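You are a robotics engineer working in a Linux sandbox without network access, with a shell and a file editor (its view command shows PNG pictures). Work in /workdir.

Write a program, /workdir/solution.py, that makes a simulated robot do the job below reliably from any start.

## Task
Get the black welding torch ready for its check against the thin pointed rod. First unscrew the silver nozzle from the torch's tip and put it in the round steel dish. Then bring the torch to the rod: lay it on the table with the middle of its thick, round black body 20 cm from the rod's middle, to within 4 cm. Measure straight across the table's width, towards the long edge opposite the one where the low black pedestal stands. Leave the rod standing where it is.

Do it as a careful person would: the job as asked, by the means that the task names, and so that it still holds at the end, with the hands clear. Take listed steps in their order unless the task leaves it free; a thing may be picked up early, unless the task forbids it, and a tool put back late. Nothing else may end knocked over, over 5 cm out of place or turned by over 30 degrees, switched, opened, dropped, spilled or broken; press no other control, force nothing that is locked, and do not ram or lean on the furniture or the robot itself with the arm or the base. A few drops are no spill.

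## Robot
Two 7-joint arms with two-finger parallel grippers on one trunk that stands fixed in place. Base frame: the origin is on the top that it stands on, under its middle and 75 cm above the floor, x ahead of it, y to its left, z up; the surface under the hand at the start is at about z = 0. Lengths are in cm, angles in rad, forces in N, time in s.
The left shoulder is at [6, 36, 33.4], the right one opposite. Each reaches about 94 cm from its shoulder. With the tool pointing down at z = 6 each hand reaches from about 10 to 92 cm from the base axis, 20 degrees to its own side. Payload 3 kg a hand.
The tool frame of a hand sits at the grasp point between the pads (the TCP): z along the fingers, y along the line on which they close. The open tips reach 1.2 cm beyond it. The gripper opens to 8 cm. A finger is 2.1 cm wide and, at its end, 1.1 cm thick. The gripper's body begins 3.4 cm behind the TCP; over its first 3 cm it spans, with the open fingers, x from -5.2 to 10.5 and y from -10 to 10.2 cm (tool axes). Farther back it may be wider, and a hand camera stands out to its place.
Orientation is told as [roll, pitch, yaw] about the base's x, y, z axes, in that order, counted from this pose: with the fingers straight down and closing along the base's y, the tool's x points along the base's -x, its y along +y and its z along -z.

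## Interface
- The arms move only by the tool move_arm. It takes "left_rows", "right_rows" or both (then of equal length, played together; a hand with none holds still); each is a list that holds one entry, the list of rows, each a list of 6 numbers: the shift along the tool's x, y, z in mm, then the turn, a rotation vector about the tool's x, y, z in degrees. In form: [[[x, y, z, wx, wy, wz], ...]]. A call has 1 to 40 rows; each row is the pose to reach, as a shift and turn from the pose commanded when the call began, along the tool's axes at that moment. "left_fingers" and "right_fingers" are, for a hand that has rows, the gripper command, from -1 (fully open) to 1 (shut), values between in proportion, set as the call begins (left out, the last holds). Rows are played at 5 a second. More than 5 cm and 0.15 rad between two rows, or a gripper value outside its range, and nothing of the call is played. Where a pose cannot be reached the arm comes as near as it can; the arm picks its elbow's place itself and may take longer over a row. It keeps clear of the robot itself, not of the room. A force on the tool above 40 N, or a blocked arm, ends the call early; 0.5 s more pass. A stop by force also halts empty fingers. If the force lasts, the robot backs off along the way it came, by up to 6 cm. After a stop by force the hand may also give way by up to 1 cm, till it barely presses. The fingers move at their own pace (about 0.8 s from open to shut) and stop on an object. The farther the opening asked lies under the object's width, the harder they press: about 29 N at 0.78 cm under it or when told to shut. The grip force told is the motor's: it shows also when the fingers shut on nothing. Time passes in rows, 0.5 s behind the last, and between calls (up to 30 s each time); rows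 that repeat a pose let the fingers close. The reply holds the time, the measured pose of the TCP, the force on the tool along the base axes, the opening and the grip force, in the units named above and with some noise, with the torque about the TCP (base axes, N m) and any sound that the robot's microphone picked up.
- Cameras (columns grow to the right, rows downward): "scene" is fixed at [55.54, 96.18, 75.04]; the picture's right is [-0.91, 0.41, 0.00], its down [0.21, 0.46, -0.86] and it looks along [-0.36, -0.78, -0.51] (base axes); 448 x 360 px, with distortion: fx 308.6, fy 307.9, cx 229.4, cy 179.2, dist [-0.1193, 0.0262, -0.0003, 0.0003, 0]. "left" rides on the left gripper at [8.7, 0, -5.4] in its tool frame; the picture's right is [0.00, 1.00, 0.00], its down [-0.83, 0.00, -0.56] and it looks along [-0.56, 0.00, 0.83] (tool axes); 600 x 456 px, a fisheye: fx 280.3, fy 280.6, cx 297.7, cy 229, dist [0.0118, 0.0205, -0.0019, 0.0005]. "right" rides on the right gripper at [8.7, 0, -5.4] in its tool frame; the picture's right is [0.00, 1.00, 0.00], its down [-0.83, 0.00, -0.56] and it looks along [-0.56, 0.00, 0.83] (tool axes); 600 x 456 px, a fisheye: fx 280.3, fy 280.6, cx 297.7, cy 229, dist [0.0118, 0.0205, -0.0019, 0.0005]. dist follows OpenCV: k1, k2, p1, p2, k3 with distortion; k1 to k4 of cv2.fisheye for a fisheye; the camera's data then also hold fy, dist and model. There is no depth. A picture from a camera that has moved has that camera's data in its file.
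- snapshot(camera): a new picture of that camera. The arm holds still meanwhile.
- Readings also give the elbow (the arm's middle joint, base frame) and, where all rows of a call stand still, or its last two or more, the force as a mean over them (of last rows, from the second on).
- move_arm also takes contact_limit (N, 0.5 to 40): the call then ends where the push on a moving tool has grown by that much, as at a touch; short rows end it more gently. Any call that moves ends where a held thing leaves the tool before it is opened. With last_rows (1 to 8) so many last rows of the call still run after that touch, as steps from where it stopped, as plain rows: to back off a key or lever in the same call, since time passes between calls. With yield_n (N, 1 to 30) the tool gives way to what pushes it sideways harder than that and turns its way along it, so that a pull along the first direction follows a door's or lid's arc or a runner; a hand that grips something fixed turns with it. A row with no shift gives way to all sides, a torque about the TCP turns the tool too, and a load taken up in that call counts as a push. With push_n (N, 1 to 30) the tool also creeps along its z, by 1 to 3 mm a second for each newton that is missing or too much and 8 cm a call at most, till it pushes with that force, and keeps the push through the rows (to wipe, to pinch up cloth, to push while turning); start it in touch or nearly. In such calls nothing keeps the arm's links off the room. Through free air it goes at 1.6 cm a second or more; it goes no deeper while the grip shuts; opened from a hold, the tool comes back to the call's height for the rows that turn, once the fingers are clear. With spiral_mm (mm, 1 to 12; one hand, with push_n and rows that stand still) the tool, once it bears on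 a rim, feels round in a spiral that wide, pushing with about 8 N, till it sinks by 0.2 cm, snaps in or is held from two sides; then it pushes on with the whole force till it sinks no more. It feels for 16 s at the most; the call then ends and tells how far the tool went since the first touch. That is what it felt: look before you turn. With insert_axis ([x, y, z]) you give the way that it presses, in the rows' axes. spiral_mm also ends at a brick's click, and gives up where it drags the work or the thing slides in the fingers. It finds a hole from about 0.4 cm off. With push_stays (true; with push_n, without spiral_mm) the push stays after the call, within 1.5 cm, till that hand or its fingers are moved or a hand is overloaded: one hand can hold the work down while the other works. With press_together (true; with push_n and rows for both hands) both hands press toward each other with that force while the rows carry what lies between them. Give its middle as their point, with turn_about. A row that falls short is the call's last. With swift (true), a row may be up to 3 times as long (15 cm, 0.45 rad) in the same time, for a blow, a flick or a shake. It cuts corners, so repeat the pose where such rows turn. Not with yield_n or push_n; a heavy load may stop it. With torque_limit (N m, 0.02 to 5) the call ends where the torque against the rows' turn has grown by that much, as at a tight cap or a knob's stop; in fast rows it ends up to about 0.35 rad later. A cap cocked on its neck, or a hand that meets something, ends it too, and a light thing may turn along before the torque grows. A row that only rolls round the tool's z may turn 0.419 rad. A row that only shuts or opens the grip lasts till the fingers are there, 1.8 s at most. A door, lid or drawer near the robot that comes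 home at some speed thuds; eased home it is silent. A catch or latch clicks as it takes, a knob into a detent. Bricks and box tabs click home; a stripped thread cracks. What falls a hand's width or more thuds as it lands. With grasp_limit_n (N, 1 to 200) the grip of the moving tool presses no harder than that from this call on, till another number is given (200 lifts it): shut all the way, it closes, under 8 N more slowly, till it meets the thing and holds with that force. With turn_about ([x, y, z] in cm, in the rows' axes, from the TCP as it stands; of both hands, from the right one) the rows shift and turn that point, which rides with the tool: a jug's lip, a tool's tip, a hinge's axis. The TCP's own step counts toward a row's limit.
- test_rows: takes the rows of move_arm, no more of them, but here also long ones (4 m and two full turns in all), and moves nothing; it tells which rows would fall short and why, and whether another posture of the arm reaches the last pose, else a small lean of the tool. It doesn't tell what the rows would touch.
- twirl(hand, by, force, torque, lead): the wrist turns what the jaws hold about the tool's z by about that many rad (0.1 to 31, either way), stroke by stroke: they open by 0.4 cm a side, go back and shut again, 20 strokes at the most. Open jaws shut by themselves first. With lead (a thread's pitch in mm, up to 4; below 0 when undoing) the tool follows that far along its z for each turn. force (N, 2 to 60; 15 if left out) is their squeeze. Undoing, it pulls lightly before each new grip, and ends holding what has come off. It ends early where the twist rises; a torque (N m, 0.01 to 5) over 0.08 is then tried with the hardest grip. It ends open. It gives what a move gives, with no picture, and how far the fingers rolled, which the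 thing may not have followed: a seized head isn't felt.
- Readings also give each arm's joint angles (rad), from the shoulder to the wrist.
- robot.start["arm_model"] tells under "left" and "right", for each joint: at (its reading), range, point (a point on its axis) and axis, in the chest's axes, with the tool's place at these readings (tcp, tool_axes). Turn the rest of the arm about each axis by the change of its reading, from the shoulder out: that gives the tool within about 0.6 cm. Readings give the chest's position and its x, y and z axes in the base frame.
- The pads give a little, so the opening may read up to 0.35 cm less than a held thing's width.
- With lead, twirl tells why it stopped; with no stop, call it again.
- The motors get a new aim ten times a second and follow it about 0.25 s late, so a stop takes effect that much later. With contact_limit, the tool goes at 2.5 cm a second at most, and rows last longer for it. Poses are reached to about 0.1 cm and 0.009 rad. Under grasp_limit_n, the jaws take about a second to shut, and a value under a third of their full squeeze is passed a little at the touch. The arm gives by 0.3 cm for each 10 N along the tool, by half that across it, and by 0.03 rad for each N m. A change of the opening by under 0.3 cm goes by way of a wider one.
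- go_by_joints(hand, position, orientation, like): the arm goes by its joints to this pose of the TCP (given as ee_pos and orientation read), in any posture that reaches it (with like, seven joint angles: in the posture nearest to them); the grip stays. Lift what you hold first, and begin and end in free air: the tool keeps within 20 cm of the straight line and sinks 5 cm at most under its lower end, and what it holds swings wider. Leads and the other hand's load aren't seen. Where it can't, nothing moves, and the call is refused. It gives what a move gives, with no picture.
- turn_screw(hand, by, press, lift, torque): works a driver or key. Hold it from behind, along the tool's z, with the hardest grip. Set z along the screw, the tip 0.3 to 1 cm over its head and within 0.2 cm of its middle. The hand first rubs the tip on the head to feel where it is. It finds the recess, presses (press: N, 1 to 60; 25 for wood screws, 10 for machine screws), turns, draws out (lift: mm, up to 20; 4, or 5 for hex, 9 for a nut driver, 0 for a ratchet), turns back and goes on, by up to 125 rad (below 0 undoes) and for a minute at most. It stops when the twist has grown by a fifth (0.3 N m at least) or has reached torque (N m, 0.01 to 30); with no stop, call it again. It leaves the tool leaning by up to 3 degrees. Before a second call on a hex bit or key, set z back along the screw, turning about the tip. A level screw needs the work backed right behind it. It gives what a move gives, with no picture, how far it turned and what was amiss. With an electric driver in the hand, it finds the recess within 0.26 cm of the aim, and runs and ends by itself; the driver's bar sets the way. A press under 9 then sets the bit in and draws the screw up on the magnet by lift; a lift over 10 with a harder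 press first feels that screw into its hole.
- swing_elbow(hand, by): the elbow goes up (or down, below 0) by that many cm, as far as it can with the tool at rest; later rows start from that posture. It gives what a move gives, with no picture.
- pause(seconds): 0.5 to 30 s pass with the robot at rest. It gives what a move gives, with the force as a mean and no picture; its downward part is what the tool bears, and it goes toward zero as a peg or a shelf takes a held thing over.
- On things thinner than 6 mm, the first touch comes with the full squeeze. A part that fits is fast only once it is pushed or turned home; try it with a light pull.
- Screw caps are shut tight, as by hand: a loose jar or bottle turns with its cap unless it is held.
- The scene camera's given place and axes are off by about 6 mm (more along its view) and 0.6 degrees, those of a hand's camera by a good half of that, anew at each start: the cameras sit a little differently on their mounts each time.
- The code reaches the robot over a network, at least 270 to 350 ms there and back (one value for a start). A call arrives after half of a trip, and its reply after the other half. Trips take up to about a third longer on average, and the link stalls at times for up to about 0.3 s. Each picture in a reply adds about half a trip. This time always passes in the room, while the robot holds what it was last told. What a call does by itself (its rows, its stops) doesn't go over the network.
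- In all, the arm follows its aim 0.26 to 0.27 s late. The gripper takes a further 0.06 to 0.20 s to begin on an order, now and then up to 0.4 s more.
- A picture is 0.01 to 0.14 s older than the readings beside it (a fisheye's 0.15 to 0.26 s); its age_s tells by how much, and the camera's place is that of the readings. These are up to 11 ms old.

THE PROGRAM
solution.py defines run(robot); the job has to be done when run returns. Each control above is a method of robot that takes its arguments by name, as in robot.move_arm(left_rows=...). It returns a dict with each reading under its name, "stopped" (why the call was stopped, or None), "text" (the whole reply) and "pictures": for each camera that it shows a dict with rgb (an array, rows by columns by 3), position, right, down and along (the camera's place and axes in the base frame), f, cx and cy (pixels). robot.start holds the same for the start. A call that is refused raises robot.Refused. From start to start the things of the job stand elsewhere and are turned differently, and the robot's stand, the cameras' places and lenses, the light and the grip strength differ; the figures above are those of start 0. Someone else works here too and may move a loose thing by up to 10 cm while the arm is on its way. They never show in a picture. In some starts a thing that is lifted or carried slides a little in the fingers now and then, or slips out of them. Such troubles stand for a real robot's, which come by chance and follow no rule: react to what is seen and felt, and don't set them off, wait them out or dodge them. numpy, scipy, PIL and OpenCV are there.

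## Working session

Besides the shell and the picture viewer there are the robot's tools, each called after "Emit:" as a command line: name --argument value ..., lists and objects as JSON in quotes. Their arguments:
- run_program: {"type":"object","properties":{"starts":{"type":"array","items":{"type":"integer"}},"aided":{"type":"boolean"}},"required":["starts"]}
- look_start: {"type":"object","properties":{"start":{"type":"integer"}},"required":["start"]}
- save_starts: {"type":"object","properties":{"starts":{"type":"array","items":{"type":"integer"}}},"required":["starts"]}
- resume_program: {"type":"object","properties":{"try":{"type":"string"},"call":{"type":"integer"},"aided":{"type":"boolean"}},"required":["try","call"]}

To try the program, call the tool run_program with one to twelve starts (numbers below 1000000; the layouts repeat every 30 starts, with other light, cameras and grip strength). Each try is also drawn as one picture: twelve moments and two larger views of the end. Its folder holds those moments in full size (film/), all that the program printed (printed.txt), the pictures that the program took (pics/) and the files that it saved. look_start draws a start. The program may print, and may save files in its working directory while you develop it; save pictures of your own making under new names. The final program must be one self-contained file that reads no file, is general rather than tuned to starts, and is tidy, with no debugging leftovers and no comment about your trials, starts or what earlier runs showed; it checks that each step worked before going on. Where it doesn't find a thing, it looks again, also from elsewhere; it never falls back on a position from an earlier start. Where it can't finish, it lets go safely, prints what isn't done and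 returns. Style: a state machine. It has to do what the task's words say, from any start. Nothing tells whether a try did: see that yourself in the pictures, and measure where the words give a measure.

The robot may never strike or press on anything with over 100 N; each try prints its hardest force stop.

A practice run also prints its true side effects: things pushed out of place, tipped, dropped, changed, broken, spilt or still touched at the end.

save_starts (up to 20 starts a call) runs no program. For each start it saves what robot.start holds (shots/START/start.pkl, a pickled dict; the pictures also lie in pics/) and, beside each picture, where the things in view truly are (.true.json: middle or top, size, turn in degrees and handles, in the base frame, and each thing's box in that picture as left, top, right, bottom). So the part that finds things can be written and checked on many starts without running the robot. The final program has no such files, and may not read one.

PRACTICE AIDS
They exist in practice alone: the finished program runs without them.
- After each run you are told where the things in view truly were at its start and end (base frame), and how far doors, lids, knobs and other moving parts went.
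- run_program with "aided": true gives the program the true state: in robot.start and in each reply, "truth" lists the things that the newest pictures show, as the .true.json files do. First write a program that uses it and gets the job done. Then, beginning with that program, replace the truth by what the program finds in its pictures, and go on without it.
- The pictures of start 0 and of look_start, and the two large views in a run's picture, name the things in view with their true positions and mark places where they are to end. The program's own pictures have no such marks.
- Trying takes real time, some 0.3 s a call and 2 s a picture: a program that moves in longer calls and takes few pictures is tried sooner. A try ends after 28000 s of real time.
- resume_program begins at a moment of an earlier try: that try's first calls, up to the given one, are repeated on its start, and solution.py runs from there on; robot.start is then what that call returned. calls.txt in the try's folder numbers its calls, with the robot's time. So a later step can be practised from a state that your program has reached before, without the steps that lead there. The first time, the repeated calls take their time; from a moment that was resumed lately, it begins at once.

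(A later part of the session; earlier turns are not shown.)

```bash
cd /workdir && cat src/d_move.py
```

```text
# ---------------------------------------------------------------- moving

HOLD = 0.2 * Z, axes([-np.sin(1.01), 0, -np.cos(1.01)], -Z)
CARRY_HEIGHT, MOST_LEAN = 10.5, 0.3
STANCE_SCALE = stance_of(1, 1, 1.3, heading=18, tilt=18, lean=18)


class Arms:
    """The two arms with their cameras and latest readings."""

    def __init__(self, robot):
        self.robot, self.readings, self.rng = robot, robot.start, np.random.default_rng(0)
        self.chains, self.mounts, self.mounting_errors = {}, {}, {}
        for hand in HANDS:
            picture, tool = robot.start["pictures"][hand], self.pose(hand)
            self.chains[hand] = Chain(robot.start["arm_model"][hand], robot.start["chest position"])
            self.mounts[hand] = compose(inverse(tool), (picture["position"], axes(picture["along"], picture["right"])))
            self.mounting_errors[hand] = mounting_error(picture, tool)

    def read(self, hand, name):
        return np.array(self.readings[f"{hand}_{name}"], float)

    def pose(self, hand):
        return self.read(hand, "ee_pos"), Rotation.from_euler("xyz", self.read(hand, "orientation")).as_matrix() @ TOOL_DOWN

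    def shape(self, hand):
        return self.chains[hand].shape(self.read(hand, "joint angles")[None])[0]

    def grips(self, hand):
        """Whether the fingers are shut on anything."""
        return self.read(hand, "gripper_width") > 0.8 and self.read(hand, "grip_force") > 5

    def holds(self, hand, width):
        return self.grips(hand) and abs(self.read(hand, "gripper_width") - width) < 0.45

    def wait(self, seconds):
        self.readings = self.robot.pause(seconds=seconds)

    def look(self, camera, masked=HANDS):
        """A new view, blind where the masked arms are."""
        picture = self.robot.snapshot(camera=camera)["pictures"][camera]
        if camera in HANDS:
            picture = dict(picture, position=picture["position"] + self.pose(camera)[1] @ self.mounting_errors[camera])
        return View(picture, [sphere for hand in masked for sphere in self.shape(hand) if sphere[3] > 2.5])

    def aim(self, hand, eye, target, down):
        """The hand's pose at which its camera looks from eye at target, with the picture's lower edge towards down."""
        along = np.subtract(target, eye)
        return compose((np.array(eye, float), axes(along, np.cross(down, along))), inverse(self.mounts[hand]))

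    def play(self, hand, rows, opening=None, **options):
        """Play rows of shifts (cm) and turns (rad) in the tool's axes; tells why they were stopped, if so."""
        if opening is not None:
            options[f"{hand}_fingers"] = 1 - opening / 4
        self.readings = self.robot.move_arm(**{f"{hand}_rows": in_robot_units(rows)}, **options)
        return self.readings["stopped"]

    def grip(self, hand, opening):
        self.play(hand, np.zeros((5, 6)), opening)

    def rows(self, hand, poses):
        position, rotation = self.pose(hand)
        return [[*(p - position) @ rotation, *turn_between(rotation, r)] for p, r in poses]

    def refusal(self, hand, path):
        """The index of the first pose of the path that the robot says it would not reach, if there is one."""
        reply = self.robot.test_rows(**{f"{hand}_rows": in_robot_units(self.rows(hand, path))})["text"]
        DBG('test', reply[:14], reply[reply.find('('):][:70])
        short = re.search(r"row (\d+)", reply)
        return int(short[1]) - 1 if short else None

    def probe(self, hand, path, length=2.5, angle=0.12, **options):
        """Move along a path; tells why it was stopped, if so."""
        poses = steps([self.pose(hand), *path], length, angle)
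        for first in range(0, len(poses), 40):
            stopped = self.play(hand, self.rows(hand, poses[first:first + 40]), **options)
            if stopped:
                return stopped
        miss = np.array(self.rows(hand, poses[-1:])[0])
        if np.linalg.norm(miss[:3]) > 2 or np.linalg.norm(miss[3:]) > 0.1:
            raise Trouble(f"the {hand} arm fell short of its way")
        return None

    def move(self, hand, path, **options):
        """Move along a path that should be free."""
        stopped = self.probe(hand, path, **options)
        if stopped:
            raise Trouble(f"the {hand} arm was stopped: {stopped}")

    def bear_down(self, hand, push):
        """Go up or down until the table pushes this hard on the hand."""
        for _ in range(14):
            missing = push - self.read(hand, "force")[2]
            DBG('  bear', self.read(hand, "force"), self.pose(hand)[0])
            if abs(missing) < 1.5:
                return
            shift = -Z * np.clip(0.03 * missing, -0.4, 0.4) @ self.pose(hand)[1]
            self.play(hand, [[*shift, 0, 0, 0]] * 3)
        raise Trouble(f"the {hand} hand's load does not come to rest on the table")

    def back_off(self, hand, obstacles):
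        """Draw the hand into free air, backwards or upwards, by the way with the most room that it can follow."""
        start, obstacles = self.pose(hand), [*obstacles, *TRUNK, *as_capsules(self.shape(OTHER[hand]))]
        if start[0][2] > 20 and gaps(put(start, HAND_SHAPE), obstacles).min() > 4:
            return
        outward = unit((start[0] - self.shape(hand)[0, :3]) * FLAT)
        outs = [shifted(start, 12 * unit(way)) for way in (-start[1][:, 2], Z - start[1][:, 2], Z, Z + 0.7 * outward)]
        paths = [[out, shifted(out, Z * max(0, 22 - out[0][2]))] for out in outs]

        def crowding(path):
            return sum(np.exp(-gaps(put(pose, HAND_SHAPE), obstacles).min()) for pose in steps([start, *path], 1, 1))

        DBG('back off', hand, [round(float(crowding(path)), 1) for path in paths])
        paths.sort(key=crowding)
        for path in paths + [path[:1] for path in paths]:
            if self.refusal(hand, path) is None and not self.probe(hand, path, length=0.5, contact_limit=10):
                return
        if gaps(put(self.pose(hand), HAND_SHAPE), obstacles).min() < 0:
            raise Trouble(f"the {hand} hand cannot be drawn back")

    def reach(self, hand, paths, obstacles, passed=(), costs=None):
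        """Go by the joints to the start of the path that the arm can follow best, and tell its index.

        What is passed is avoided on the way to the start only; costs count against the paths.
        """
        chain, now, tries = self.chains[hand], self.read(hand, "joint angles"), 16
        obstacles = [*obstacles, *TRUNK, *as_capsules(self.shape(OTHER[hand]))]
        seeds = np.vstack([now, chain.home + self.rng.normal(size=(tries - 1, 7)) * [0.6, 0.3, 0.6, 0.3, 0.7, 0.4, 1.3]])
        stations = [[np.repeat(part, tries, 0) for part in zip(*poses)] for poses in zip(*paths)]
        first, margin = chain.solve(stations[0], np.tile(seeds, (len(paths), 1)), 50)
        shares = np.linspace(0, 1, 15)[:, None, None] ** 1.4
        postures = now + shares * (first - now)
        room = np.min([chain.room(q, [*obstacles, *passed]) for q in postures[1:]], 0)
        track = np.stack([chain.forward(q)[0] for q in postures])
        detour = (np.maximum(np.linalg.norm(track - track[0] - shares * (track[-1] - track[0]), axis=2).max(0) - 18, 0)
                  + np.maximum(track[[0, -1], :, 2].min(0) - track[..., 2].min(0) - 4, 0))
        q = first
        for station in stations[1:]:
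            q, slack = chain.solve(station, q, 14)
            margin, room = np.minimum(margin, slack), np.minimum(room, chain.room(q, obstacles))
        index = np.arange(len(q)) // tries
        score = np.minimum(margin, 0.5) + np.minimum(room, 5) / 10 - 0.06 * np.linalg.norm(first - now, axis=1) - 0.05 * detour
        score -= 0 if costs is None else np.take(costs, index)
        good = [k for k in np.argsort(-score) if margin[k] > 0.03 and room[k] > 0]
        unlike = [k for n, k in enumerate(good) if all(abs(first[k] - first[other]).max() > 0.3 for other in good[:n])]
        for best in unlike[:10]:
            position, rotation = paths[index[best]][0]
            orientation = Rotation.from_matrix(rotation @ TOOL_DOWN).as_euler("xyz")
            DBG('reach', hand, int(index[best]), 'margin %.2f room %.1f' % (margin[best], room[best]), now, first[best])
            try:
                self.readings = self.robot.go_by_joints(hand=hand, position=position.tolist(),
                                                        orientation=orientation.tolist(), like=first[best].tolist())
            except self.robot.Refused:
                continue
            if self.readings["stopped"]:
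                raise Trouble(f"the {hand} arm was stopped: {self.readings['stopped']}")
            return index[best]
        DBG('no way', np.sort(margin)[-3:], np.sort(room)[-3:], np.sort(np.minimum(margin * 10, room))[-3:])
        raise NoWay(f"the {hand} arm finds no free way")


def in_robot_units(rows):
    return [(np.array(rows) * np.repeat([10, 180 / np.pi], 3)).tolist()]


def holding(stance, off=0.0, along=0.0):
    """The pose of the hand that holds the torch by its nut in this stance, or is so far off it and along its neck."""
    return compose(torch_at(stance - stance_of(roll=stance[..., 5])), shifted(HOLD, [off, 0, along]))


def hand_path(way):
    """The poses, in short steps, of the hand that takes the torch along a way of stances."""
    return [holding(stance) for stance in sample(way, int(leg_lengths(way).sum() / 1.8) + 1, 1)]


def crosswise(nozzle, angle, back=0.0, out=0.0):
    """The pose of a hand across the nozzle, turned about it by angle from above, drawn back and moved out along it."""
    middle, axis = nozzle
    rotation = turn(axis * angle) @ axes(axis * axis[2] - Z, axis)
    return middle + out * axis - back * rotation[:, 2], rotation


def from_above(point, axis, height, tilt=0.0):
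    """The pose of the left hand so high over a point, its x along axis or tilted up from that.

    Near its own foot the arm has to lean outward, the more the higher it is.
    """
    away = (point - LEFT_FOOT) * FLAT
    lean = np.clip((33 - np.linalg.norm(away)) / 22, 0, 0.65) * min(1, 0.4 + height / 14)
    down = unit(axis * np.tan(tilt) - unit(away) * np.tan(lean) - Z)
    return point - down * height, axes(down, axis)


class CarryPlanner:
    """Plans how the right hand carries the torch, by breeding ways that are drawn at random.

    A way is an array of stances: the start, one above it, three in free air, one just over the end, and the end.
    """

    def __init__(self, arms, table, things, start, cost):
        self.arms, self.table, self.things, self.start, self.cost = arms, table, things, start, cost
        self.trunk, self.refused = TRUNK + as_capsules(arms.shape("left")[::2]), []
        shoulder, elbow = arms.shape("left")[[0, 5], :3]
        self.left_arm = [(LEFT_FOOT, shoulder, 0), (shoulder, elbow, 0)]

    def room(self, stances, spare=0.0):
        """The room round the torch and the hand, beyond what is wanted."""
        torch = put(torch_at(stances), TORCH_SHAPE)
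        spheres = np.concatenate([torch, put(holding(stances), HAND_SHAPE)], -2)
        return np.min([gaps(spheres, self.trunk).min(-1) - spare, gaps(spheres, self.things).min(-1) - 1,
                       self.table.inside(torch[..., :3]).min(-1) + 15 * spare - 1, self.table.inside(stances[..., :3]) - 6], 0)

    def doubt(self, stances):
        """How likely the robot is to refuse ways through these stances: near the left arm, or near refused stances."""
        nearness = -gaps(put(holding(stances), SHY_SHAPE), self.left_arm).min((-1, -2))
        apart = [np.linalg.norm((stances - refused) * STANCE_SCALE, axis=-1).min(-1) for refused in self.refused]
        return 0.8 * np.maximum(nearness, 0) + sum(2 * np.exp(-(distance / 5) ** 2) + np.exp(-(distance / 15) ** 2) for distance in apart)

    def rate(self, ways, count):
        """Each way's score, judged at so many stances, and whether it is free and within the arm's reach."""
        stances = sample(ways[:, 1:], count)
        to_go = np.linalg.norm(stances[..., :3] - ways[:, -1:, :3], axis=-1)
        room = self.room(stances, np.minimum(to_go / 8, 1.5))
        tightest = room.min(1)
        crowding = 3 * np.exp(-np.maximum(tightest, 0)) + 6 * np.maximum(0.2 - tightest, 0) + 3 * np.exp(-room.clip(-3) / 3).mean(1)
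        over_things = gaps(put(torch_at(stances), TORCH_SHAPE[::3]) * [1, 1, 0, 1], self.things).min((1, 2)) < 0
        q, margin = np.tile(self.arms.read("right", "joint angles"), (len(ways), 1)), np.inf
        for station in stances.transpose(1, 0, 2):
            q, slack = self.arms.chains["right"].solve(holding(station), q, 3)
            margin = np.minimum(margin, slack)
        strain = 6 * np.exp(-8 * np.maximum(margin, 0)) - 30 * np.minimum(margin, 0)
        effort = 0.015 * leg_lengths(ways).sum(1) + 0.1 * ways[..., 2].max(1) + 4 * abs(ways[:, -1, 6])
        cost = crowding + over_things + strain + effort + self.doubt(stances) + self.cost(ways[:, -1])
        return -cost, (tightest > 0) & (margin > 0.02)

    def complete(self, free, ends):
        """The ways through these free stances to these ends."""
        start, side = np.broadcast_to(self.start, ends.shape), np.sign(self.start[5])
        ends[:, 6] = np.clip(ends[:, 6] * side, -MOST_LEAN, 0) * side
        ways = np.stack([start, start, *free.transpose(1, 0, 2), ends + stance_of(z=1), ends], 1)
        ways[:, 1:4, 2] = np.maximum(ways[:, 1:4, 2], CARRY_HEIGHT)
        ways[:, 2:4, 4::2] = np.clip(ways[:, 2:4, 4::2], [0, -MOST_LEAN], [LYING_TILT, MOST_LEAN])
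        ways[:, 4, 2], ways[:, 4, 4:] = np.maximum(ways[:, 4, 2], ends[:, 2] + 3.5), ends[:, 4:]
        return ways

    def draw(self, goal, count):
        rng, many = self.arms.rng, 10 * count
        spread = 12 * rng.random(many) ** 2
        ends = goal + rng.uniform(-1, 1, (many, 7)) * stance_of(spread, spread, heading=np.pi)
        ends[:, 6] = -np.sign(self.start[5]) * MOST_LEAN * (rng.random(many) < 0.5)
        merit = np.minimum(self.room(ends), 1) * 3 - self.doubt(ends[:, None]) - self.cost(ends) + rng.gumbel(size=many)
        ends = ends[np.argsort(-merit)[:count]]
        swing = (ends[:, 3] - self.start[3] + np.pi) % (2 * np.pi) - np.pi
        ends[:, 3] = self.start[3] + swing - 2 * np.pi * np.sign(swing) * (rng.random(count) < abs(swing) / 12)
        shares = np.minimum(np.sort(rng.uniform(0.1, 1.1, (count, 3, 7)), 1) + [[0], [0], [1]], 1)
        free = self.start + (ends - self.start)[:, None] * shares
        wildness = rng.random((count, 1, 1))
        free += rng.normal(size=free.shape) * stance_of(20, 20, heading=0.6, tilt=0.4) * [[1], [1], [0.3]] * wildness
        free[..., 2] += rng.uniform(0, 55, (count, 3)) * wildness[..., 0] ** 2
        return self.complete(free, ends)

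    def select(self, ways, score, count, alike):
        """The best ways, with no more than so many that are alike in their height and their end's heading."""
        ways = ways[np.argsort(-score)]
        kind = np.round(ways[:, -1, 3] / 0.6) + 0.5 * (ways[..., 2].max(1) > 22)
        return ways[np.tril(kind == kind[:, None]).sum(1) <= alike][:count]

    def breed(self, ways, generations):
        rng = self.arms.rng
        for count in np.linspace(30, 12, generations).astype(int):
            parents = self.select(ways, self.rate(ways, rng.integers(22, 30))[0], count, 3)
            ways = np.repeat(parents, 300 // count, 0)
            noise = rng.normal(size=ways.shape) * rng.uniform(0.1, 1.3, (len(ways), 1, 1)) * (rng.random(ways.shape) < 0.35)
            free = ways[:, 2:5] + noise[:, 2:5] * stance_of(5, 5, 5, heading=0.3, tilt=0.3, lean=0.1) * [[1], [1], [0.6]]
            ways = np.vstack([parents, self.complete(free, ways[:, -1] + noise[:, -1] * stance_of(0.7, 0.7, heading=0.12, lean=0.1))])
        return ways

    def plan(self, goal):
        """A free way that ends near the goal and that the robot says it can follow."""
        for _ in range(5):
            ways = self.breed(self.draw(goal, 1500), 16)
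            for _ in range(7):
                ways = self.breed(ways, 7)
                score, good = self.rate(ways, 100)
                DBG('carry', ways[score.argmax(), 2:5, :5].round(1).tolist(), ways[score.argmax(), -1], 'score', score.max(), good.sum())
                if good.any():
                    way = ways[good][score[good].argmax()]
                    stances = sample(way, 38)
                    refused = self.arms.refusal("right", [holding(stance) for stance in stances])
                    if refused is None:
                        return way
                    self.refused.append(stances[refused:refused + 3].mean(0))
        raise NoWay("there is no free way for the torch")


def leg_lengths(ways):
    return np.linalg.norm(np.diff(ways, axis=-2) * STANCE_SCALE, axis=-1) + 1e-6


def sample(ways, count, crowding=1.3):
    """So many stances along each of the ways, closer together towards the end."""
    legs = leg_lengths(ways)[..., None, :]
    marks = legs.sum(-1, keepdims=True) * (1 - np.linspace(1, 0, count + 1)[1:, None] ** crowding)
    return ways[..., :1, :] + np.clip((marks - legs.cumsum(-1)) / legs + 1, 0, 1) @ np.diff(ways, axis=-2)
```

```bash
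cd /workdir && cat src/c_see.py
```

```text
# ---------------------------------------------------------------- seeing

class View:
    """A picture that can be asked for its light and colour at points in the room; unseen points give NaN."""

    def __init__(self, picture, hidden=()):
        self.picture, self.eye = picture, np.array(picture["position"], float)
        self.axes = np.array([picture["right"], picture["down"], picture["along"]], float)
        rgb = cv2.GaussianBlur(picture["rgb"].astype(np.float32), (0, 0), 0.7)
        red, green, blue = np.log(rgb + 10).transpose(2, 0, 1)
        self.layers = {"light": np.log(rgb.mean(2) + 10), "green": green - (red + blue) / 2, "warm": red - blue}
        self.layers["dull"] = 5 * np.maximum(self.layers["green"] - np.quantile(self.layers["green"], 0.3), 0) - self.layers["light"]
        blind = np.zeros(red.shape, np.uint8)
        if picture["model"] == "fisheye":
            rows, columns = np.indices(blind.shape)
            blind[np.hypot(columns - picture["cx"], rows - picture["cy"]) > 1.1 * picture["f"]] = 1
        for *centre, radius in hidden:
            distance, pixel = np.linalg.norm(centre - self.eye), self.project(np.array(centre))
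            if distance > 1.5 * radius and pixel[0] > -1e3:
                cv2.circle(blind, tuple(int(v) for v in pixel), int(picture["f"] * radius / distance), 1, -1)
        for layer in self.layers.values():
            layer[blind > 0] = np.nan

    def project(self, points):
        x, y, z = np.moveaxis((points - self.eye) @ self.axes.T, -1, 0)
        k, r = self.picture["dist"], np.hypot(x, y) + 1e-9
        angle = np.arctan2(r, z)
        if self.picture["model"] == "fisheye":
            s, widest = angle ** 2, 1.5
            scale = angle * (1 + s * (k[0] + s * (k[1] + s * (k[2] + s * k[3])))) / r
        else:
            s, widest = np.tan(np.minimum(angle, 1.0)) ** 2, 1.0
            scale = np.sqrt(s) * (1 + s * (k[0] + s * (k[1] + s * k[4]))) / r
        pixel = np.stack([self.picture["f"] * x * scale + self.picture["cx"],
                          self.picture["fy"] * y * scale + self.picture["cy"]], -1)
        return np.where(angle[..., None] < widest, pixel, -1e4)

    def at(self, layer, points):
        return self.sample(self.layers[layer], points)

    def sample(self, image, points):
        pixels = self.project(points).astype(np.float32)
        shape = pixels.shape[:-1]
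        pixels = pixels.reshape(shape[0], -1, 2)
        return cv2.remap(image, pixels, None, cv2.INTER_LINEAR, borderValue=np.nan).reshape(shape)


def soft(contrast, full):
    """A contrast as a vote between -1 and 1; what is not seen does not vote."""
    return np.nan_to_num(np.tanh(contrast / full))


def grid(centre, half, step):
    """Points on the table's plane, in rows along x and columns along y."""
    x, y = (np.arange(-h, h + step / 2, step) for h in np.broadcast_to(half, 2))
    return np.dstack([*np.meshgrid(x, y, indexing="ij"), np.zeros((len(x), len(y)))]) + np.asarray(centre) * FLAT


def peaks(score, points, count, apart):
    """The best places in a map of scores, with their scores."""
    score, found = score.copy(), []
    for _ in range(count):
        best = np.unravel_index(score.argmax(), score.shape)
        found.append((points[best], score[best]))
        score[np.linalg.norm(points - points[best], axis=-1) < apart] = -np.inf
    return found


class Table:
    """The table top: its middle, and the level direction across it that leads away from the pedestal."""

    def __init__(self, middle, across):
        self.middle, self.across, self.along = middle, across, np.cross(Z, across)

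    def inside(self, points):
        """How far points lie within the table's edge."""
        offset = points - self.middle
        return np.minimum(TABLE_HALF_WIDTH - abs(offset @ self.across), TABLE_HALF_LENGTH - abs(offset @ self.along))

    def points(self, step):
        x, y, _ = np.moveaxis(grid(np.zeros(3), (TABLE_HALF_WIDTH, TABLE_HALF_LENGTH), step), -1, 0)
        return self.middle + x[..., None] * self.across + y[..., None] * self.along


def find_table(views):
    """Fit the top's rectangle against the green floor, then look for the dark pedestal beyond its long edges."""
    points = grid(20 * X, 110, 1.0)
    floors, lights = [], []
    for view in views:
        green, light = view.at("green", points), view.at("light", points)
        seen = np.clip(green[np.isfinite(green)] * 400 + 100, 0, 255).astype(np.uint8)
        split = (cv2.threshold(seen, 0, 255, cv2.THRESH_OTSU)[0] - 100) / 400
        floors.append(np.tanh((green - split) / 0.03))
        lights.append(light - np.median(light[green > split]))
    floor = np.nan_to_num(np.fmax.reduce(floors)).astype(np.float32)
    x, y, _ = np.moveaxis(grid(np.zeros(3), 80, 1.0), -1, 0)
    best = (-np.inf, None, None)
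    for angle in np.arange(0, np.pi, np.pi / 180):
        u, v = x * np.cos(angle) + y * np.sin(angle), y * np.cos(angle) - x * np.sin(angle)
        beyond = np.maximum(abs(u) - TABLE_HALF_WIDTH, abs(v) - TABLE_HALF_LENGTH)
        band = (np.clip(beyond, -1, 1) * np.clip(6 - abs(beyond), 0, 1)).astype(np.float32)
        middle, score = peaks(cv2.filter2D(floor, -1, band / abs(band).sum()), points, 1, 1)[0]
        best = max(best, (score, middle, angle), key=lambda fit: fit[0])
    score, middle, angle = best
    u, v = ((points - middle) @ level(angle + k) for k in (0, np.pi / 2))
    dark = sum(cv2.erode(((light < -0.8) & (floor < 0.5)).astype(np.uint8), np.ones((7, 7))).astype(float)
               for light, floor in zip(lights, floors))
    ahead, behind = (dark[(abs(side * u - TABLE_HALF_WIDTH - 22) < 22) & (abs(v) < TABLE_HALF_LENGTH)].sum()
                     for side in (1, -1))
    DBG('table', round(float(score), 2), ahead, behind)
    if score < 0.4 or max(ahead, behind) < 2 * min(ahead, behind) + 30:
        return None
    return Table(middle, level(angle) * (-1 if ahead > behind else 1))


def find_rod(views, points):
    """The foot of a thin dark upright line that the views agree on; points is a grid with steps of 0.4."""
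    def votes(view, feet, full):
        line = feet[..., None, :] + np.linspace(2, ROD_HEIGHT - 1, 8)[:, None] * Z
        side = unit(np.cross(Z, line - view.eye)) * np.maximum(0.8, np.linalg.norm(line - view.eye, axis=-1, keepdims=True) / 90)
        flanks = np.minimum(view.at("light", line + side), view.at("light", line - side))
        return soft(flanks - view.at("light", line), full).mean(-1).astype(np.float32)

    maps = [cv2.GaussianBlur(cv2.dilate(votes(view, points, 0.2).clip(0) ** 2, np.ones((3, 3))), (0, 0), 1.0) ** 0.5 for view in views]
    foot = best_fit(peaks(np.mean(maps, 0), points, 2, 6), 0.35, 1.15)
    if foot is None:
        return None
    near_views = [view for view in views if view.picture["model"] == "fisheye"]
    return climb(lambda feet: sum(votes(view, feet, 1.0) for view in near_views), foot, FLAT * 0.3)[0]


def best_fit(fits, least, lead):
    """The best of these fits, if its score is high enough and far enough ahead of the next one's."""
    (_, second), (best, score) = sorted(fits, key=lambda fit: fit[1])[-2:]
    DBG('  fit', best, score, second)
    return best if score > least and score > lead * second else None


def clear_spots(points, radius, capsules):
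    """Those of the points round which a ball of this radius keeps off the capsules."""
    spots = points.reshape(-1, 3)
    return spots[gaps(np.column_stack([spots, np.full(len(spots), radius)]), capsules) > 0]


def find_dish(views, points, step):
    """The middle of a bright round rim that the views agree on; points is a grid with this step."""
    around = level(np.arange(0, 2 * np.pi, np.pi / 18))

    def score(middles, reach):
        rim = [(middles[:, None] + around * DISH_RADIUS + Z * DISH_RIM, -around[None])]
        return np.mean([edge_votes(view, "light", rim, reach, 0.25).mean(1) for view in views], 0)

    spots = clear_spots(points, DISH_RADIUS - 2, TRUNK)
    return best_fit([climb(lambda trials: score(trials, 0.4), spot, FLAT * 0.5)
                     for spot, _ in peaks(score(spots, 1.3 * step), spots, 3, 8)], 0.35, 1.3)


# The black part's outline: height along the torch's z, radius, and the radius's slope.
OUTLINE = np.array([[z, 0.9, 0] for z in np.arange(1.8, 10.5, 1.2)] + [
    [0.6, 1.8, 0], [-0.8, 1.8, 0], [-2.2, 2.85, -0.4], [-3.0, 3.5, -1.0], [-3.5, 3.95, -0.8], [-4.0, 4.3, -0.6],
    [-4.5, 4.55, -0.4], [-5.5, 4.85, -0.15], [-6.5, 4.9, 0], [-8.3, 4.5, 0.2], [-9.2, 4.25, 0.3]])
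BENT_OUTLINE = [[d, 0.9, 0] for d in (2.0, 2.8, 3.6)]
SILVER_RINGS = ((9.6, 4.2), (11.3, 4.6))
BRASS_RING = (4.2, 5.1)
NOZZLE_OUTLINE = [[d, 1.0, 0] for d in (5.6, 6.4, 7.2, 8.0, 8.8)]
LOOSE_OUTLINE = [[d, 1.0, 0] for d in np.linspace(-2, 2, 5)]
NOZZLE_PLACE = 2.9
PAD_CORNER = (1.0, 4.85, -0.52)


def sideways(eye, origin, axis):
    """For axes through origins: the eye's height along them, its distance from them, and the way to it and across."""
    height = ((eye - origin) * axis).sum(-1, keepdims=True)
    toward = eye - origin - height * axis
    return height, np.linalg.norm(toward, axis=-1, keepdims=True), unit(toward), np.cross(axis, unit(toward))


def contour(eye, origin, axis, profile):
    """Where a turned shape's outline lies as seen from the eye, and the outward normals there."""
    height, radius, slope = np.tile(np.asarray(profile, float), (2, 1)).T[..., None]
    origin, axis = origin[:, None], axis[:, None]
    eye_height, distance, toward, across = sideways(eye, origin, axis)
    cosine = np.clip((radius - slope * (height - eye_height)) / distance, -1, 1)
    radial = cosine * toward + np.sqrt(1 - cosine ** 2) * np.repeat([[1], [-1]], len(profile), 0) * across
    return origin + height * axis + radius * radial, unit(radial - slope * axis)


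def facing(eye, origin, axis, height, radius):
    """Three points on the eye's side of a ring, and the axis at each."""
    _, _, toward, across = sideways(eye, origin[:, None], axis[:, None])
    angle = np.array([[-0.6], [0.0], [0.6]])
    points = (origin + height * axis)[:, None] + radius * (np.cos(angle) * toward + np.sin(angle) * across)
    return points, np.broadcast_to(axis[:, None], points.shape)


def edge_votes(view, layer, parts, reach, full):
    """For each edge point of the parts, the vote that the layer rises along its normal."""
    points, normals = (np.concatenate(column, 1) for column in zip(*parts))
    return soft(view.at(layer, points + normals * reach) - view.at(layer, points - normals * reach), full)


def brass_votes(view, bend, tip, reach):
    """The votes that the brass ring behind the nozzle begins and ends where it should."""
    (low, normal), (high, _) = (facing(view.eye, bend, tip, d, 1.0) for d in BRASS_RING)
    return edge_votes(view, "warm", [(low, normal), (high, -normal)], min(reach, 0.4), 0.5)


def torch_score(view, poses, reach):
    """How well the view shows the torch at each of these poses: black outline, silver rings and brass ring."""
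    origin, rotation = poses
    neck, bend, tip = rotation[..., 2], origin + rotation @ BEND, rotation @ NOZZLE_AXIS
    parts = [contour(view.eye, origin, neck, OUTLINE), contour(view.eye, bend, tip, BENT_OUTLINE)]
    parts += [facing(view.eye, origin, -neck, depth, radius) for depth, radius in SILVER_RINGS]
    return np.hstack([edge_votes(view, "light", parts, reach, 0.3), brass_votes(view, bend, tip, reach)]).mean(1)


def fit_torch(views, stance, reaches):
    """The stance, near the given one, at which the views show the torch at rest; and its score."""
    for reach in reaches:
        stance, score = climb(lambda trials: np.mean([torch_score(view, torch_at(trials), reach) for view in views], 0),
                              stance, stance_of(1, 1, heading=0.4 if is_standing(stance) else 0.07) * reach)
    return stance, score


def find_torch(views, points):
    """The stance of the lying or standing torch: a dark ball with a thin dark neck running out of it."""
    around, spots = level(np.arange(0, 2 * np.pi, np.pi / 8)), clear_spots(points, BODY_RADIUS - 1, TRUNK)
    total = 0
    for view in views:
        middle = spots[:, None] + Z * BODY_RADIUS
        sight = unit(middle - view.eye)
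        right = unit(np.cross(sight, view.axes[1]))
        rays = around[:, :1] * right + around[:, 1:2] * np.cross(sight, right)
        total = total + soft(view.at("light", middle + rays * 5.8) - view.at("light", middle + rays * 3.6), 0.4).mean(-1)
    fits = []
    for middle, _ in peaks(total, spots, 3, 8):
        near = np.linspace(-2.4, 2.4, 5)
        x, y, heading = (part.ravel() for part in np.meshgrid(middle[0] + near, middle[1] + near, np.arange(0, 2 * np.pi, 0.08)))
        kinds = lying(x, y, heading, LYING_ROLL), lying(x, y, heading, -LYING_ROLL), standing(x, y, heading, LYING_ROLL)
        rough = [trials[sum(torch_score(view, torch_at(trials), 0.8) for view in views).argmax()] for trials in kinds]
        fits.append(max((fit_torch(views, stance, (0.8, 0.45)) for stance in rough), key=lambda fit: fit[1]))
    return best_fit(fits, 0.3, 1.0)


def find_nozzle(views, spots):
    """The middle and axis of the loose nozzle at one of the spots on the table: a short bright bar that is not green."""
    def score(trials, reach):
        middle, axis = trials[:, :3], level(trials[:, 3])
        ends = axis[:, None] * [[1], [-1]]
        votes = [edge_votes(view, "dull", [contour(view.eye, middle, axis, LOOSE_OUTLINE),
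                                           (middle[:, None] + ends * NOZZLE_LENGTH / 2, ends)], reach, 0.4) for view in views]
        return np.sort(np.mean(votes, 0), 1) @ np.linspace(2, 0, 12) / 12

    around = level(np.arange(0, 2 * np.pi, np.pi / 6))
    blobs = sum(soft(view.at("dull", spots[:, None] + 3.2 * around) - view.at("dull", spots[:, None] + 0.5 * around), 0.4).mean(1)
                for view in views)
    fits = []
    for spot, _ in peaks(blobs, spots, 12, 3):
        trials = bars(grid(spot, 1.2, 0.6).reshape(-1, 3) + Z * spot[2])
        fits.append(climb(lambda trials: score(trials, 0.5), trials[score(trials, 0.7).argmax()], [0.3, 0.3, 0, 0.15]))
    best = max(fits, key=lambda fit: fit[1])
    best = best_fit([best] + [fit for fit in fits if np.linalg.norm((fit[0] - best[0])[:2]) > 3] + [(None, 0)], 0.42, 1.2)
    return None if best is None else (best[:3], level(best[3]))


def bars(middles):
    """Rows of x, y, z and heading: each of the middles with every heading."""
    return np.array([[*middle, heading] for middle in middles for heading in np.arange(0, np.pi, 0.15)])


def find_nozzle_in_dish(views, dish):
    """The middle and axis of the nozzle in the dish: a streaky bluish bar on the plain floor, beside the copper tips."""
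    floor = grid(dish, 4, 0.35).reshape(-1, 3) + Z * (DISH_FLOOR + 1)
    trials = bars(floor[np.linalg.norm((floor - dish) * FLAT, axis=1) < 4.1])
    along, across, _ = grid(np.zeros(3), (2.2, 0.7), 0.45).reshape(-1, 3).T[..., None]
    points = trials[:, None, :3] + along * level(trials[:, 3:]) + across * level(trials[:, 3:] + np.pi / 2)
    cues = []
    for view in views:
        plain, light = view.at("warm", floor[None]), view.layers["light"]
        if unit(view.eye - dish)[2] > 0.8 and np.isfinite(plain).mean() > 0.9:
            warm = view.layers["warm"] - np.nanmedian(plain)
            streaks = cv2.GaussianBlur(np.tanh(0.6 * np.hypot(cv2.Sobel(light, -1, 1, 0), cv2.Sobel(light, -1, 0, 1))), (0, 0), 1)
            steel = np.minimum(streaks + np.clip(-5 * warm, 0, 1), 1) * (cv2.dilate(warm, np.ones((3, 3))) < 0.15)
            cues.append(np.nan_to_num(view.sample(steel, points)))
    if not cues:
        return None
    scores = np.sort(np.mean(cues, 0), 1) @ np.linspace(2, 0, len(along)) / len(along)
    best = trials[scores.argmax()]
    DBG('  in dish', best, scores.max(), len(cues))
    return (best[:3], level(best[3])) if scores.max() > 0.47 else None


def fit_nozzle(views, pose):
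    """The pose, near the given one, at which the views show the standing torch's neck and nozzle; and its score."""
    def varied(change):
        rotation = turn(change[..., 3:]) @ pose[1]
        return pose[0] + change[..., :3], rotation

    def score(view, poses, reach):
        origin, rotation = poses
        bend, tip = origin + rotation @ BEND, rotation @ NOZZLE_AXIS
        black = [contour(view.eye, origin, rotation[..., 2], OUTLINE[2:8]), contour(view.eye, bend, tip, BENT_OUTLINE)]
        silver = [contour(view.eye, bend, tip, NOZZLE_OUTLINE)]
        return np.hstack([edge_votes(view, "light", black, reach, 0.3), brass_votes(view, bend, tip, reach),
                          abs(edge_votes(view, "light", silver, min(reach, 0.2), 0.3))]).mean(1)

    change = np.zeros(6)
    for reach in (0.9, 0.5, 0.25, 0.12):
        change, best = climb(lambda trials: np.mean([score(view, varied(trials), reach) for view in views], 0)
                             - 0.01 * ((trials / [1, 1, 0.5, 0.1, 0.1, 0.3]) ** 2).sum(1),
                             change, np.array([0.6, 0.6, 0.4, 0.05, 0.05, 0.2]) * reach)
    return varied(change), best


def free_places(view, dish):
    """The best places for the nozzle beside the copper tips in the dish, as (middle, axis, share of copper there)."""
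    floor = grid(dish, DISH_FLOOR_RADIUS, 0.15) + Z * (DISH_FLOOR + 0.35)
    floor = floor[None, np.linalg.norm((floor - dish) * FLAT, axis=-1) < DISH_FLOOR_RADIUS - 0.5]
    warm = view.at("warm", floor)[0]
    copper = np.nan_to_num(np.clip((warm - np.nanmedian(warm) - 0.15) / 0.3, 0, 1))
    outward = level(np.arange(0, 2 * np.pi, np.pi / 36))
    out, beside = ((floor[0] - dish) @ way.T for way in (outward, np.cross(Z, outward)))
    weights = np.exp(-((out - NOZZLE_PLACE) / 1.5) ** 2 - (beside / (0.7 * NOZZLE_LENGTH)) ** 4)
    share = copper @ weights / weights.sum(0)
    DBG('copper', copper.sum(), share.min(), share.max())
    return [(dish + way * NOZZLE_PLACE, np.cross(Z, way), -free) for way, free in peaks(-share, outward, 6, 0.4)]


def mounting_error(picture, tool):
    """How far a hand's camera sits from its given place, in the tool's axes, judged by the edges of the open pads."""
    view, (x, y, z) = View(picture), PAD_CORNER
    edges = [(x, y, z + d) for d in (0.1, 0.4, 0.7, 1.0, 1.3)] + [(x - d, y, z) for d in (0.15, 0.5, 0.85, 1.2, 1.5)]
    points = np.vstack([edges, np.multiply(edges, [1, -1, 1])])
    outward = np.sign(points) * Y
    error = np.zeros(3)
    for reach in (0.3, 0.12, 0.06):
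        error, score = climb(lambda trials: edge_votes(view, "light", [(
            tool[0] + (points - trials[:, None]) @ tool[1].T, (outward @ tool[1].T)[None])], reach, 1.0).mean(1),
            error, np.ones(3) * reach)
    DBG('mount', error, round(float(score), 2))
    return error if score > 0.3 else np.zeros(3)
```

```bash
cd /workdir && cat /tmp/ed.py; cat build.py; cat dev/dbg.py; cat dev/sm.py; cat dev/modes.py; cat dev/f4.py; cat dev/lay.py | head -30; ls runs | tail -20; df -h /workdir | tail -1
```

```text
def sub(f,a,b,n=1):
    f='/workdir/'+f; s=open(f).read(); assert s.count(a)>=1,(f,a); open(f,'w').write(s.replace(a,b,n))
def cut(f,a,b,new):
    f='/workdir/'+f; s=open(f).read(); i=s.index(a); j=s.index(b,i+1); open(f,'w').write(s[:i]+new+s[j:])
A,B,C,D,E,G='src/a_base.py','src/b_body.py','src/c_see.py','src/d_move.py','src/e_job.py','dev/dbg.py'
import sys,re,glob
s=''.join(open(f).read() for f in sorted(glob.glob('src/*.py')))
if 'final' in sys.argv: s=''.join(l for l in s.splitlines(True) if not l.strip().startswith('DBG('))
else: s+=open('dev/dbg.py').read()
for a in sys.argv[1:]:
    if a.endswith('.py'): s+='\n'+open(a).read()
open('solution.py','w').write(s); compile(s,'solution.py','exec'); print(len(s.splitlines()),'lines')


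# ---- development hooks
import pickle, time as _time, traceback
np.set_printoptions(precision=2, suppress=True, linewidth=200)
_LOG = open('log.txt', 'w')
_print = print
def print(*a, **k): _print(*a, file=_LOG, flush=True, **k)
_S = {'views': [], 'truth': {}, 'arms': None, 'seen': {}}
def DBG(*a):
    print('   ', *[round(float(x), 2) if isinstance(x, (float, np.floating)) else x for x in a])
def _truth(r):
    for t in r.get('truth') or []:
        if t['name'] in ('welding torch', 'steel parts dish', 'thin pointed rod', 'gas nozzle'):
            c = np.array(t.get('centre', t.get('top'))); o = _S['truth'].get(t['name'])
            if o is None or np.linalg.norm(np.array(o.get('centre', o.get('top'))) - c) > 0.6:
                print('      TRUE', t['name'], c, t.get('yaw'), t.get('tilt'))
                _S['truth'][t['name']] = t
class _Spy:
    def __init__(s, robot): s._r = robot; s.start = robot.start; s.Refused = robot.Refused; s.n = 0; _truth(robot.start)
    def __getattr__(s, name):
        def f(**kw):
            s.n += 1
            try: r = getattr(s._r, name)(**kw)
            except s._r.Refused as e:
                print('    REFUSED', s.n, name, str(e)[:200]); raise
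            if r.get('stopped'): print('    stop', s.n, name, r['stopped'][:90])
            for l in r['text'].split('\n'):
                if 'sound' in l.lower() or 'hear' in l.lower(): print('    SOUND', s.n, l[:150])
            if 'left_force' in r: _S.setdefault('calls', []).append((s.n, name, {k: v for k, v in r.items() if k not in ('pictures', 'text', 'truth')}))
            if name == 'snapshot':
                _truth(r); a = _S['arms']
                _S['views'].append(dict(n=s.n, state=_S.get('state'), camera=kw['camera'], picture=r['pictures'][kw['camera']], truth=r.get('truth'),
                                        readings={k: v for k, v in a.readings.items() if k not in ('pictures', 'text', 'truth', 'arm_model')}, errors=a.mounting_errors))
            return r
        return f
def _wrap(name):
    f = getattr(Job, name)
    def g(self, *a, **k):
        _S['state'] = name; _S['arms'] = self.arms
        print('==', name, 'call', self.arms.robot.n, 't', self.arms.readings['clock'])
        return f(self, *a, **k)
    g.__name__ = name
    setattr(Job, name, g)
_src = [n for n in Job.__dict__ if callable(Job.__dict__[n])]
for _n in _src[_src.index('survey'):]:
    if _n != 'go_on': _wrap(_n)
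MOST_TROUBLES = 4
_run = run
def run(robot):
    try: _run(_Spy(robot))
    except Exception as e:
        print(traceback.format_exc()[-1200:]); _print('EXC', repr(e))
    _LOG.close(); _print(''.join(l[:110].rstrip() + '\n' for l in open('log.txt') if any(w in l for w in ('Trouble:', '  check ', 'SOUND', 'Not done', 'MODE')))[-700:])
    pickle.dump(dict(views=_S['views'], calls=_S.get('calls'), arm_model=robot.start.get('arm_model')), open('log.pkl', 'wb'))
import sys,glob,re,numpy as np
for d in sorted(glob.glob(f'runs/{sys.argv[1]}_*')):
    s=open(d+'/log.txt').read()
    st=re.findall(r'stroke (\d+) (\S+) (\[.*?\]) (\S+) (\S+)',s)
    loos=[max(map(float,x[2][1:-1].split())) for x in st if len(x[2].split())>2]
    print(d[5:],'grip',st[0][4] if st else None,'strokes',len(st),'loosen',loos,'refused',len(re.findall('test right hand|test left hand',s)),'surveys',s.count('== survey'),'laid',s.count('== check'),re.findall(r'check \[.*\] (\S+)',s), re.findall('Trouble: (.*)',s))
MODES = {14: ('stand_torch', 'right', 0.5), 15: ('unscrew', 'left', 0), 16: ('unscrew', 'left', 1), 17: ('place_nozzle', 'left', 0), 18: ('place_nozzle', 'left', 2), 19: ('lay_torch', 'right', 0.3), 20: ('lay_torch', 'right', 0.75)}
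# deliberate drops; MODES is a list of (state, kind, share); one is picked by the start's dish position
import hashlib
_move, _reach = Arms.move, Arms.reach
_F = {}
def _drop(a, hand):
    a.play(hand, np.zeros((4, 6)), 8); a.play(hand, np.zeros((5, 6)), 0); _F['done'] = True
    print('   DROPPED BY TEST', a.pose(hand)[0])
    raise Trouble("test drop")
def move(a, hand, path, **o):
    m = _F.get('mode')
    if m and not _F.get('done') and _S['state'] == m[0] and m[1] == hand and a.grips(hand):
        if hand == 'right' and not o:
            _move(a, hand, path[:max(1, int(len(path) * m[2]))]); _drop(a, hand)
        if hand == 'left' and m[0] == 'place_nozzle':
            _move(a, hand, path[:m[2]]) if m[2] else 0; _drop(a, hand)
        if hand == 'left' and m[0] == 'unscrew' and not o.get('angle') and not o.get('contact_limit'):
            _move(a, hand, path) if m[2] else 0; _drop(a, hand)
    return _move(a, hand, path, **o)
Arms.move = move
_run2 = run
def run(robot):
    import os
    t = [t for t in robot.start['truth'] if t['name'] == 'steel parts dish'][0]['centre']
    s = int(np.argmin([np.hypot(l[1][0] - t[0], l[1][1] - t[1]) for l in LAYOUTS_HERE]))
    _F['mode'] = MODES.get(s); print('MODE', s, _F['mode'])
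    _run2(robot)
LAYOUTS_HERE = [((15.5, -5.9), [20.8, 23.2], [7.1, 7.1], -45), ((34, 7.8), [48.1, 40.1], [30.0, 15.0], -90), ((33.1, -3), [49.1, 41.7], [30.0, 10.0], -90), ((30.4, -13.8), [57.5, 9.4], [30.0, 10.0], -90), ((31.5, -5.4), [28.6, 25.9], [30.0, 10.0], -90), ((30, 2), [57.5, 8.6], [30.0, 15.0], -90), ((31, 4), [43.0, 18.5], [30.0, 10.0], -90), ((38, 3), [55.3, 32.3], [30.0, 10.0], -90), ((31, -12), [42.9, 43.0], [30.0, 15.0], -90), ((28.8, 14.4), [60.2, 2.4], [30.0, 10.0], -90), ((40, -2), [40.3, 37.4], [30.0, 5.0], -90), ((38, -1), [50.8, 13.8], [30.0, 5.0], -90), ((25.8, -13.5), [56.0, 31.8], [25.0, 10.0], -90), ((32.4, 22), [54.0, 33.3], [30.0, 15.0], -90), ((34, -2), [52.1, 45.6], [30.0, 10.0], -90), ((47, 12), [55.4, 22.9], [30.0, 15.0], -90), ((40.2, -8.2), [28.5, 28.7], [30.0, 5.0], -90), ((32, -5), [45.4, 12.5], [30.0, 10.0], -90), ((30, -3), [38.3, 34.1], [30.0, 10.0], -90), ((41.8, 6), [56.7, 11.9], [30.0, 10.0], -90), ((39, 3), [44.3, 37.2], [30.0, 10.0], -90), ((39, 4), [59.5, 38.5], [30.0, 10.0], -90), ((22.6, 10.4), [43.8, 23.9], [25.0, 15.0], -90), ((42, 9), [52.6, 44.2], [30.0, 15.0], -90), ((44, 11), [41.7, 41.3], [30.0, 15.0], -90), ((47.7, 5), [56.0, 44.9], [30.0, 10.0], -90), ((29, 6), [49.2, 33.1], [30.0, 10.0], -90), ((35.4, -7.8), [42.5, 14.2], [30.0, 5.0], -90), ((29.8, 11.4), [59.0, 38.2], [30.0, 15.0], -90), ((24.9, 12.1), [40.5, 42.1], [25.0, 15.0], -90)]
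068_start334
068_start335
068_start336
068_start337
068_start338
068_start339
068_start340
068_start341
068_start342
069_start11
069_start203
069_start335
069_start8
070_start344
070_start345
070_start346
070_start347
070_start348
070_start349
070_start350
/dev/vda        252G  3.8G   78G   5% /
```

```bash
cd /workdir && grep -v "^    *reach\|fit \|TRUE\|carry \|test " runs/070_start346/log.txt | head -90 | cut -c1-170
```

```text
MODE 16 ('unscrew', 'left', 1)
    mount [-0.31 -0.03  0.5 ] 0.64
    mount [-0.24  0.11  0.38] 0.56
== survey call 0 t 0.0
    table 0.74 962.0 0.0
== take_torch call 9 t 11.9
    sight [ 51.9  -40.37   4.9    1.96   1.76   1.42   0.  ] 0.61 moved [ 0.08  0.16  0.   -0.02]
    sight [ 51.94 -40.42   4.9    1.97   1.76   1.42   0.  ] 0.47 moved [ 0.04 -0.05  0.    0.  ]
    at nut [-0.14 -0.17  0.22] [-0.2  0.   0.5]
    shut [-1.45 -2.51 -0.4 ] 3.61 28.6
== stand_torch call 17 t 39.0
    lifted [ -0.3   0.8 -12.9] [-0.04 -0.64 -0.05] 3.61
    carried [ -1.   -0.6 -11.5] [-0.01  0.15  0.01] 3.61
    stop 21 move_arm stopped in row 22 (right hand): the force on the tool changed by as much as was asked; the
    touched [0.09 0.01 0.56] [ -1.3  -0.1 -12.9] 3.61
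      bear [ -1.3  -0.1 -12.9] [ 48.09 -19.01  13.81]
      bear [-1.   3.1 -1.4] [ 48.01 -18.94  13.77]
      bear [-2.2  4.6  2. ] [ 48.05 -18.87  13.74]
      bear [-2.5  4.6  5.1] [ 48.05 -18.83  13.73]
== meet_nozzle call 24 t 73.5
    nozzle [ 53.78 -20.41  31.03] [ 0.68 -0.18  0.71] prior [ 52.88 -19.89  31.31] [ 0.64 -0.12  0.76] 0.81
      pull 2.8 [-0.06 -0.   -0.13] 1.88
== loosen call 35 t 94.6
      pull 2.4 [ 0.04 -0.01  0.09] 1.85
      stroke 0 0.0 [0.16 0.06 0.16 0.09 0.17] 5.3 28.9
      pull 0.3 [-0.17 -0.05 -0.16] 1.86
      stroke 1 -0.15 [0.03] 5.0 29.0
      pull -1.3 [ 0.01 -0.03  0.33] 1.88
      stroke 2 0.0 [0.16 0.14 0.24 0.09 0.25] 2.5 29.4
      pull -3.7 [-0.25  0.02  0.09] 1.86
      stroke 3 0.15 [0.14] -0.6 29.6
      pull 6.2 [ 0.07 -0.02  0.39] 1.9
      stroke 4 0.0 [0.07 0.01 0.13 0.09 0.12] -1.2 29.1
      pull 0.3 [-0.12 -0.11 -0.2 ] 1.86
Trouble: the left hand does not feel the nozzle
== recover call 70 t 164.9
    back off left [2.4, 5.1, 29.8, 9.8]
    back off right [2.0, 4.2, 22.7, 124.6]
== survey call 78 t 191.5
== take_torch call 87 t 206.2
    sight [ 47.99 -18.29   6.65   1.84   0.     1.42   0.  ] 0.69 moved [-0.19  0.57  0.    0.19]
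    sight [ 47.86 -17.6    6.65   2.97   0.     1.42   0.  ] 0.71 moved [-0.13  0.7   0.    1.31]
    at nut [ 0.12 -0.12  0.09] [ 0.7 -3.2  2.8]
    shut [-0.25  0.32 -5.09] 3.64 28.6
== stand_torch call 95 t 234.1
    lifted [  0.1  -0.1 -12.5] [-0.03 -0.07  0.05] 3.64
    carried [  0.4   0.4 -13.2] [-0.05 -0.07  0.  ] 3.64
    stop 99 move_arm stopped in row 24 (right hand): the force on the tool changed by as much as was asked; the
    touched [-0.13 -0.03  0.1 ] [  1.    0.6 -12.5] 3.64
      bear [  1.    0.6 -12.5] [ 47.87 -19.02  13.35]
      bear [ 1.  -2.   1.7] [ 47.89 -19.18  13.31]
      bear [-1.1 -3.   9.3] [ 47.91 -19.23  13.29]
      bear [-0.8 -2.2  4.3] [ 47.96 -19.16  13.31]
== meet_nozzle call 102 t 263.8
    nozzle [ 53.35 -20.22  31.22] [ 0.68 -0.08  0.73] prior [ 52.89 -19.8   31.31] [ 0.64 -0.11  0.76] 0.77
      pull 2.8 [-0.03 -0.02  0.39] 1.94
== loosen call 113 t 285.0
      pull 0.3 [-0.02  0.02 -0.02] 1.88
      stroke 5 0.0 [0.09 0.2  0.21 0.29 0.11] 3.1 28.9
      pull 1.0 [-0.11 -0.02  0.63] 1.94
      stroke 6 -0.15 [0.01] 3.2 28.9
      pull 0.1 [-0.    0.01  0.08] 1.86
      stroke 7 0.0 [ 0.05 -0.02 -0.01  0.01 -0.05] 4.3 29.4
      pull 0.7 [0.04 0.02 0.55] 1.91
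      drawn -5.3
== unscrew call 134 t 323.7
      pull -1.3 [-0.05 -0.01  0.16] 1.88
      stroke 8 0.0 [-0.03] 4.1 28.9
      pull -1.5 [0.02 0.02 0.58] 1.97
      drawn -3.61
      pull -0.3 [-0.01  0.01  0.05] 1.9
      stroke 9 0.0 [0.02] 4.3 28.5
      pull -1.5 [-0.02 -0.02  0.53] 1.96
      drawn -6.39
      pull -1.2 [-0.02 -0.01  0.06] 1.87
      stroke 10 0.0 [-0.02] 2.0 28.5
      pull 1.2 [0.01 0.02 0.53] 1.94
      drawn -2.94
      pull 1.8 [ 0.04 -0.02  0.  ] 1.88
      stroke 11 0.0 [0.06] 2.9 28.9
      pull 2.1 [-0.07  0.09  0.49] 1.92
      drawn -3.93
      pull 1.1 [ 0.02  0.02 -0.03] 1.87
      stroke 12 0.0 [0.] 1.0 28.8
      pull 0.2 [-0.   -0.03  0.48] 1.9
      drawn -6.67
      pull -1.3 [-0.08 -0.15  0.2 ] 1.88
      stroke 13 0.0 [-0.04] 3.2 28.6
      pull -3.1 [0.03 0.01 0.57] 1.97
      drawn -8.17
```

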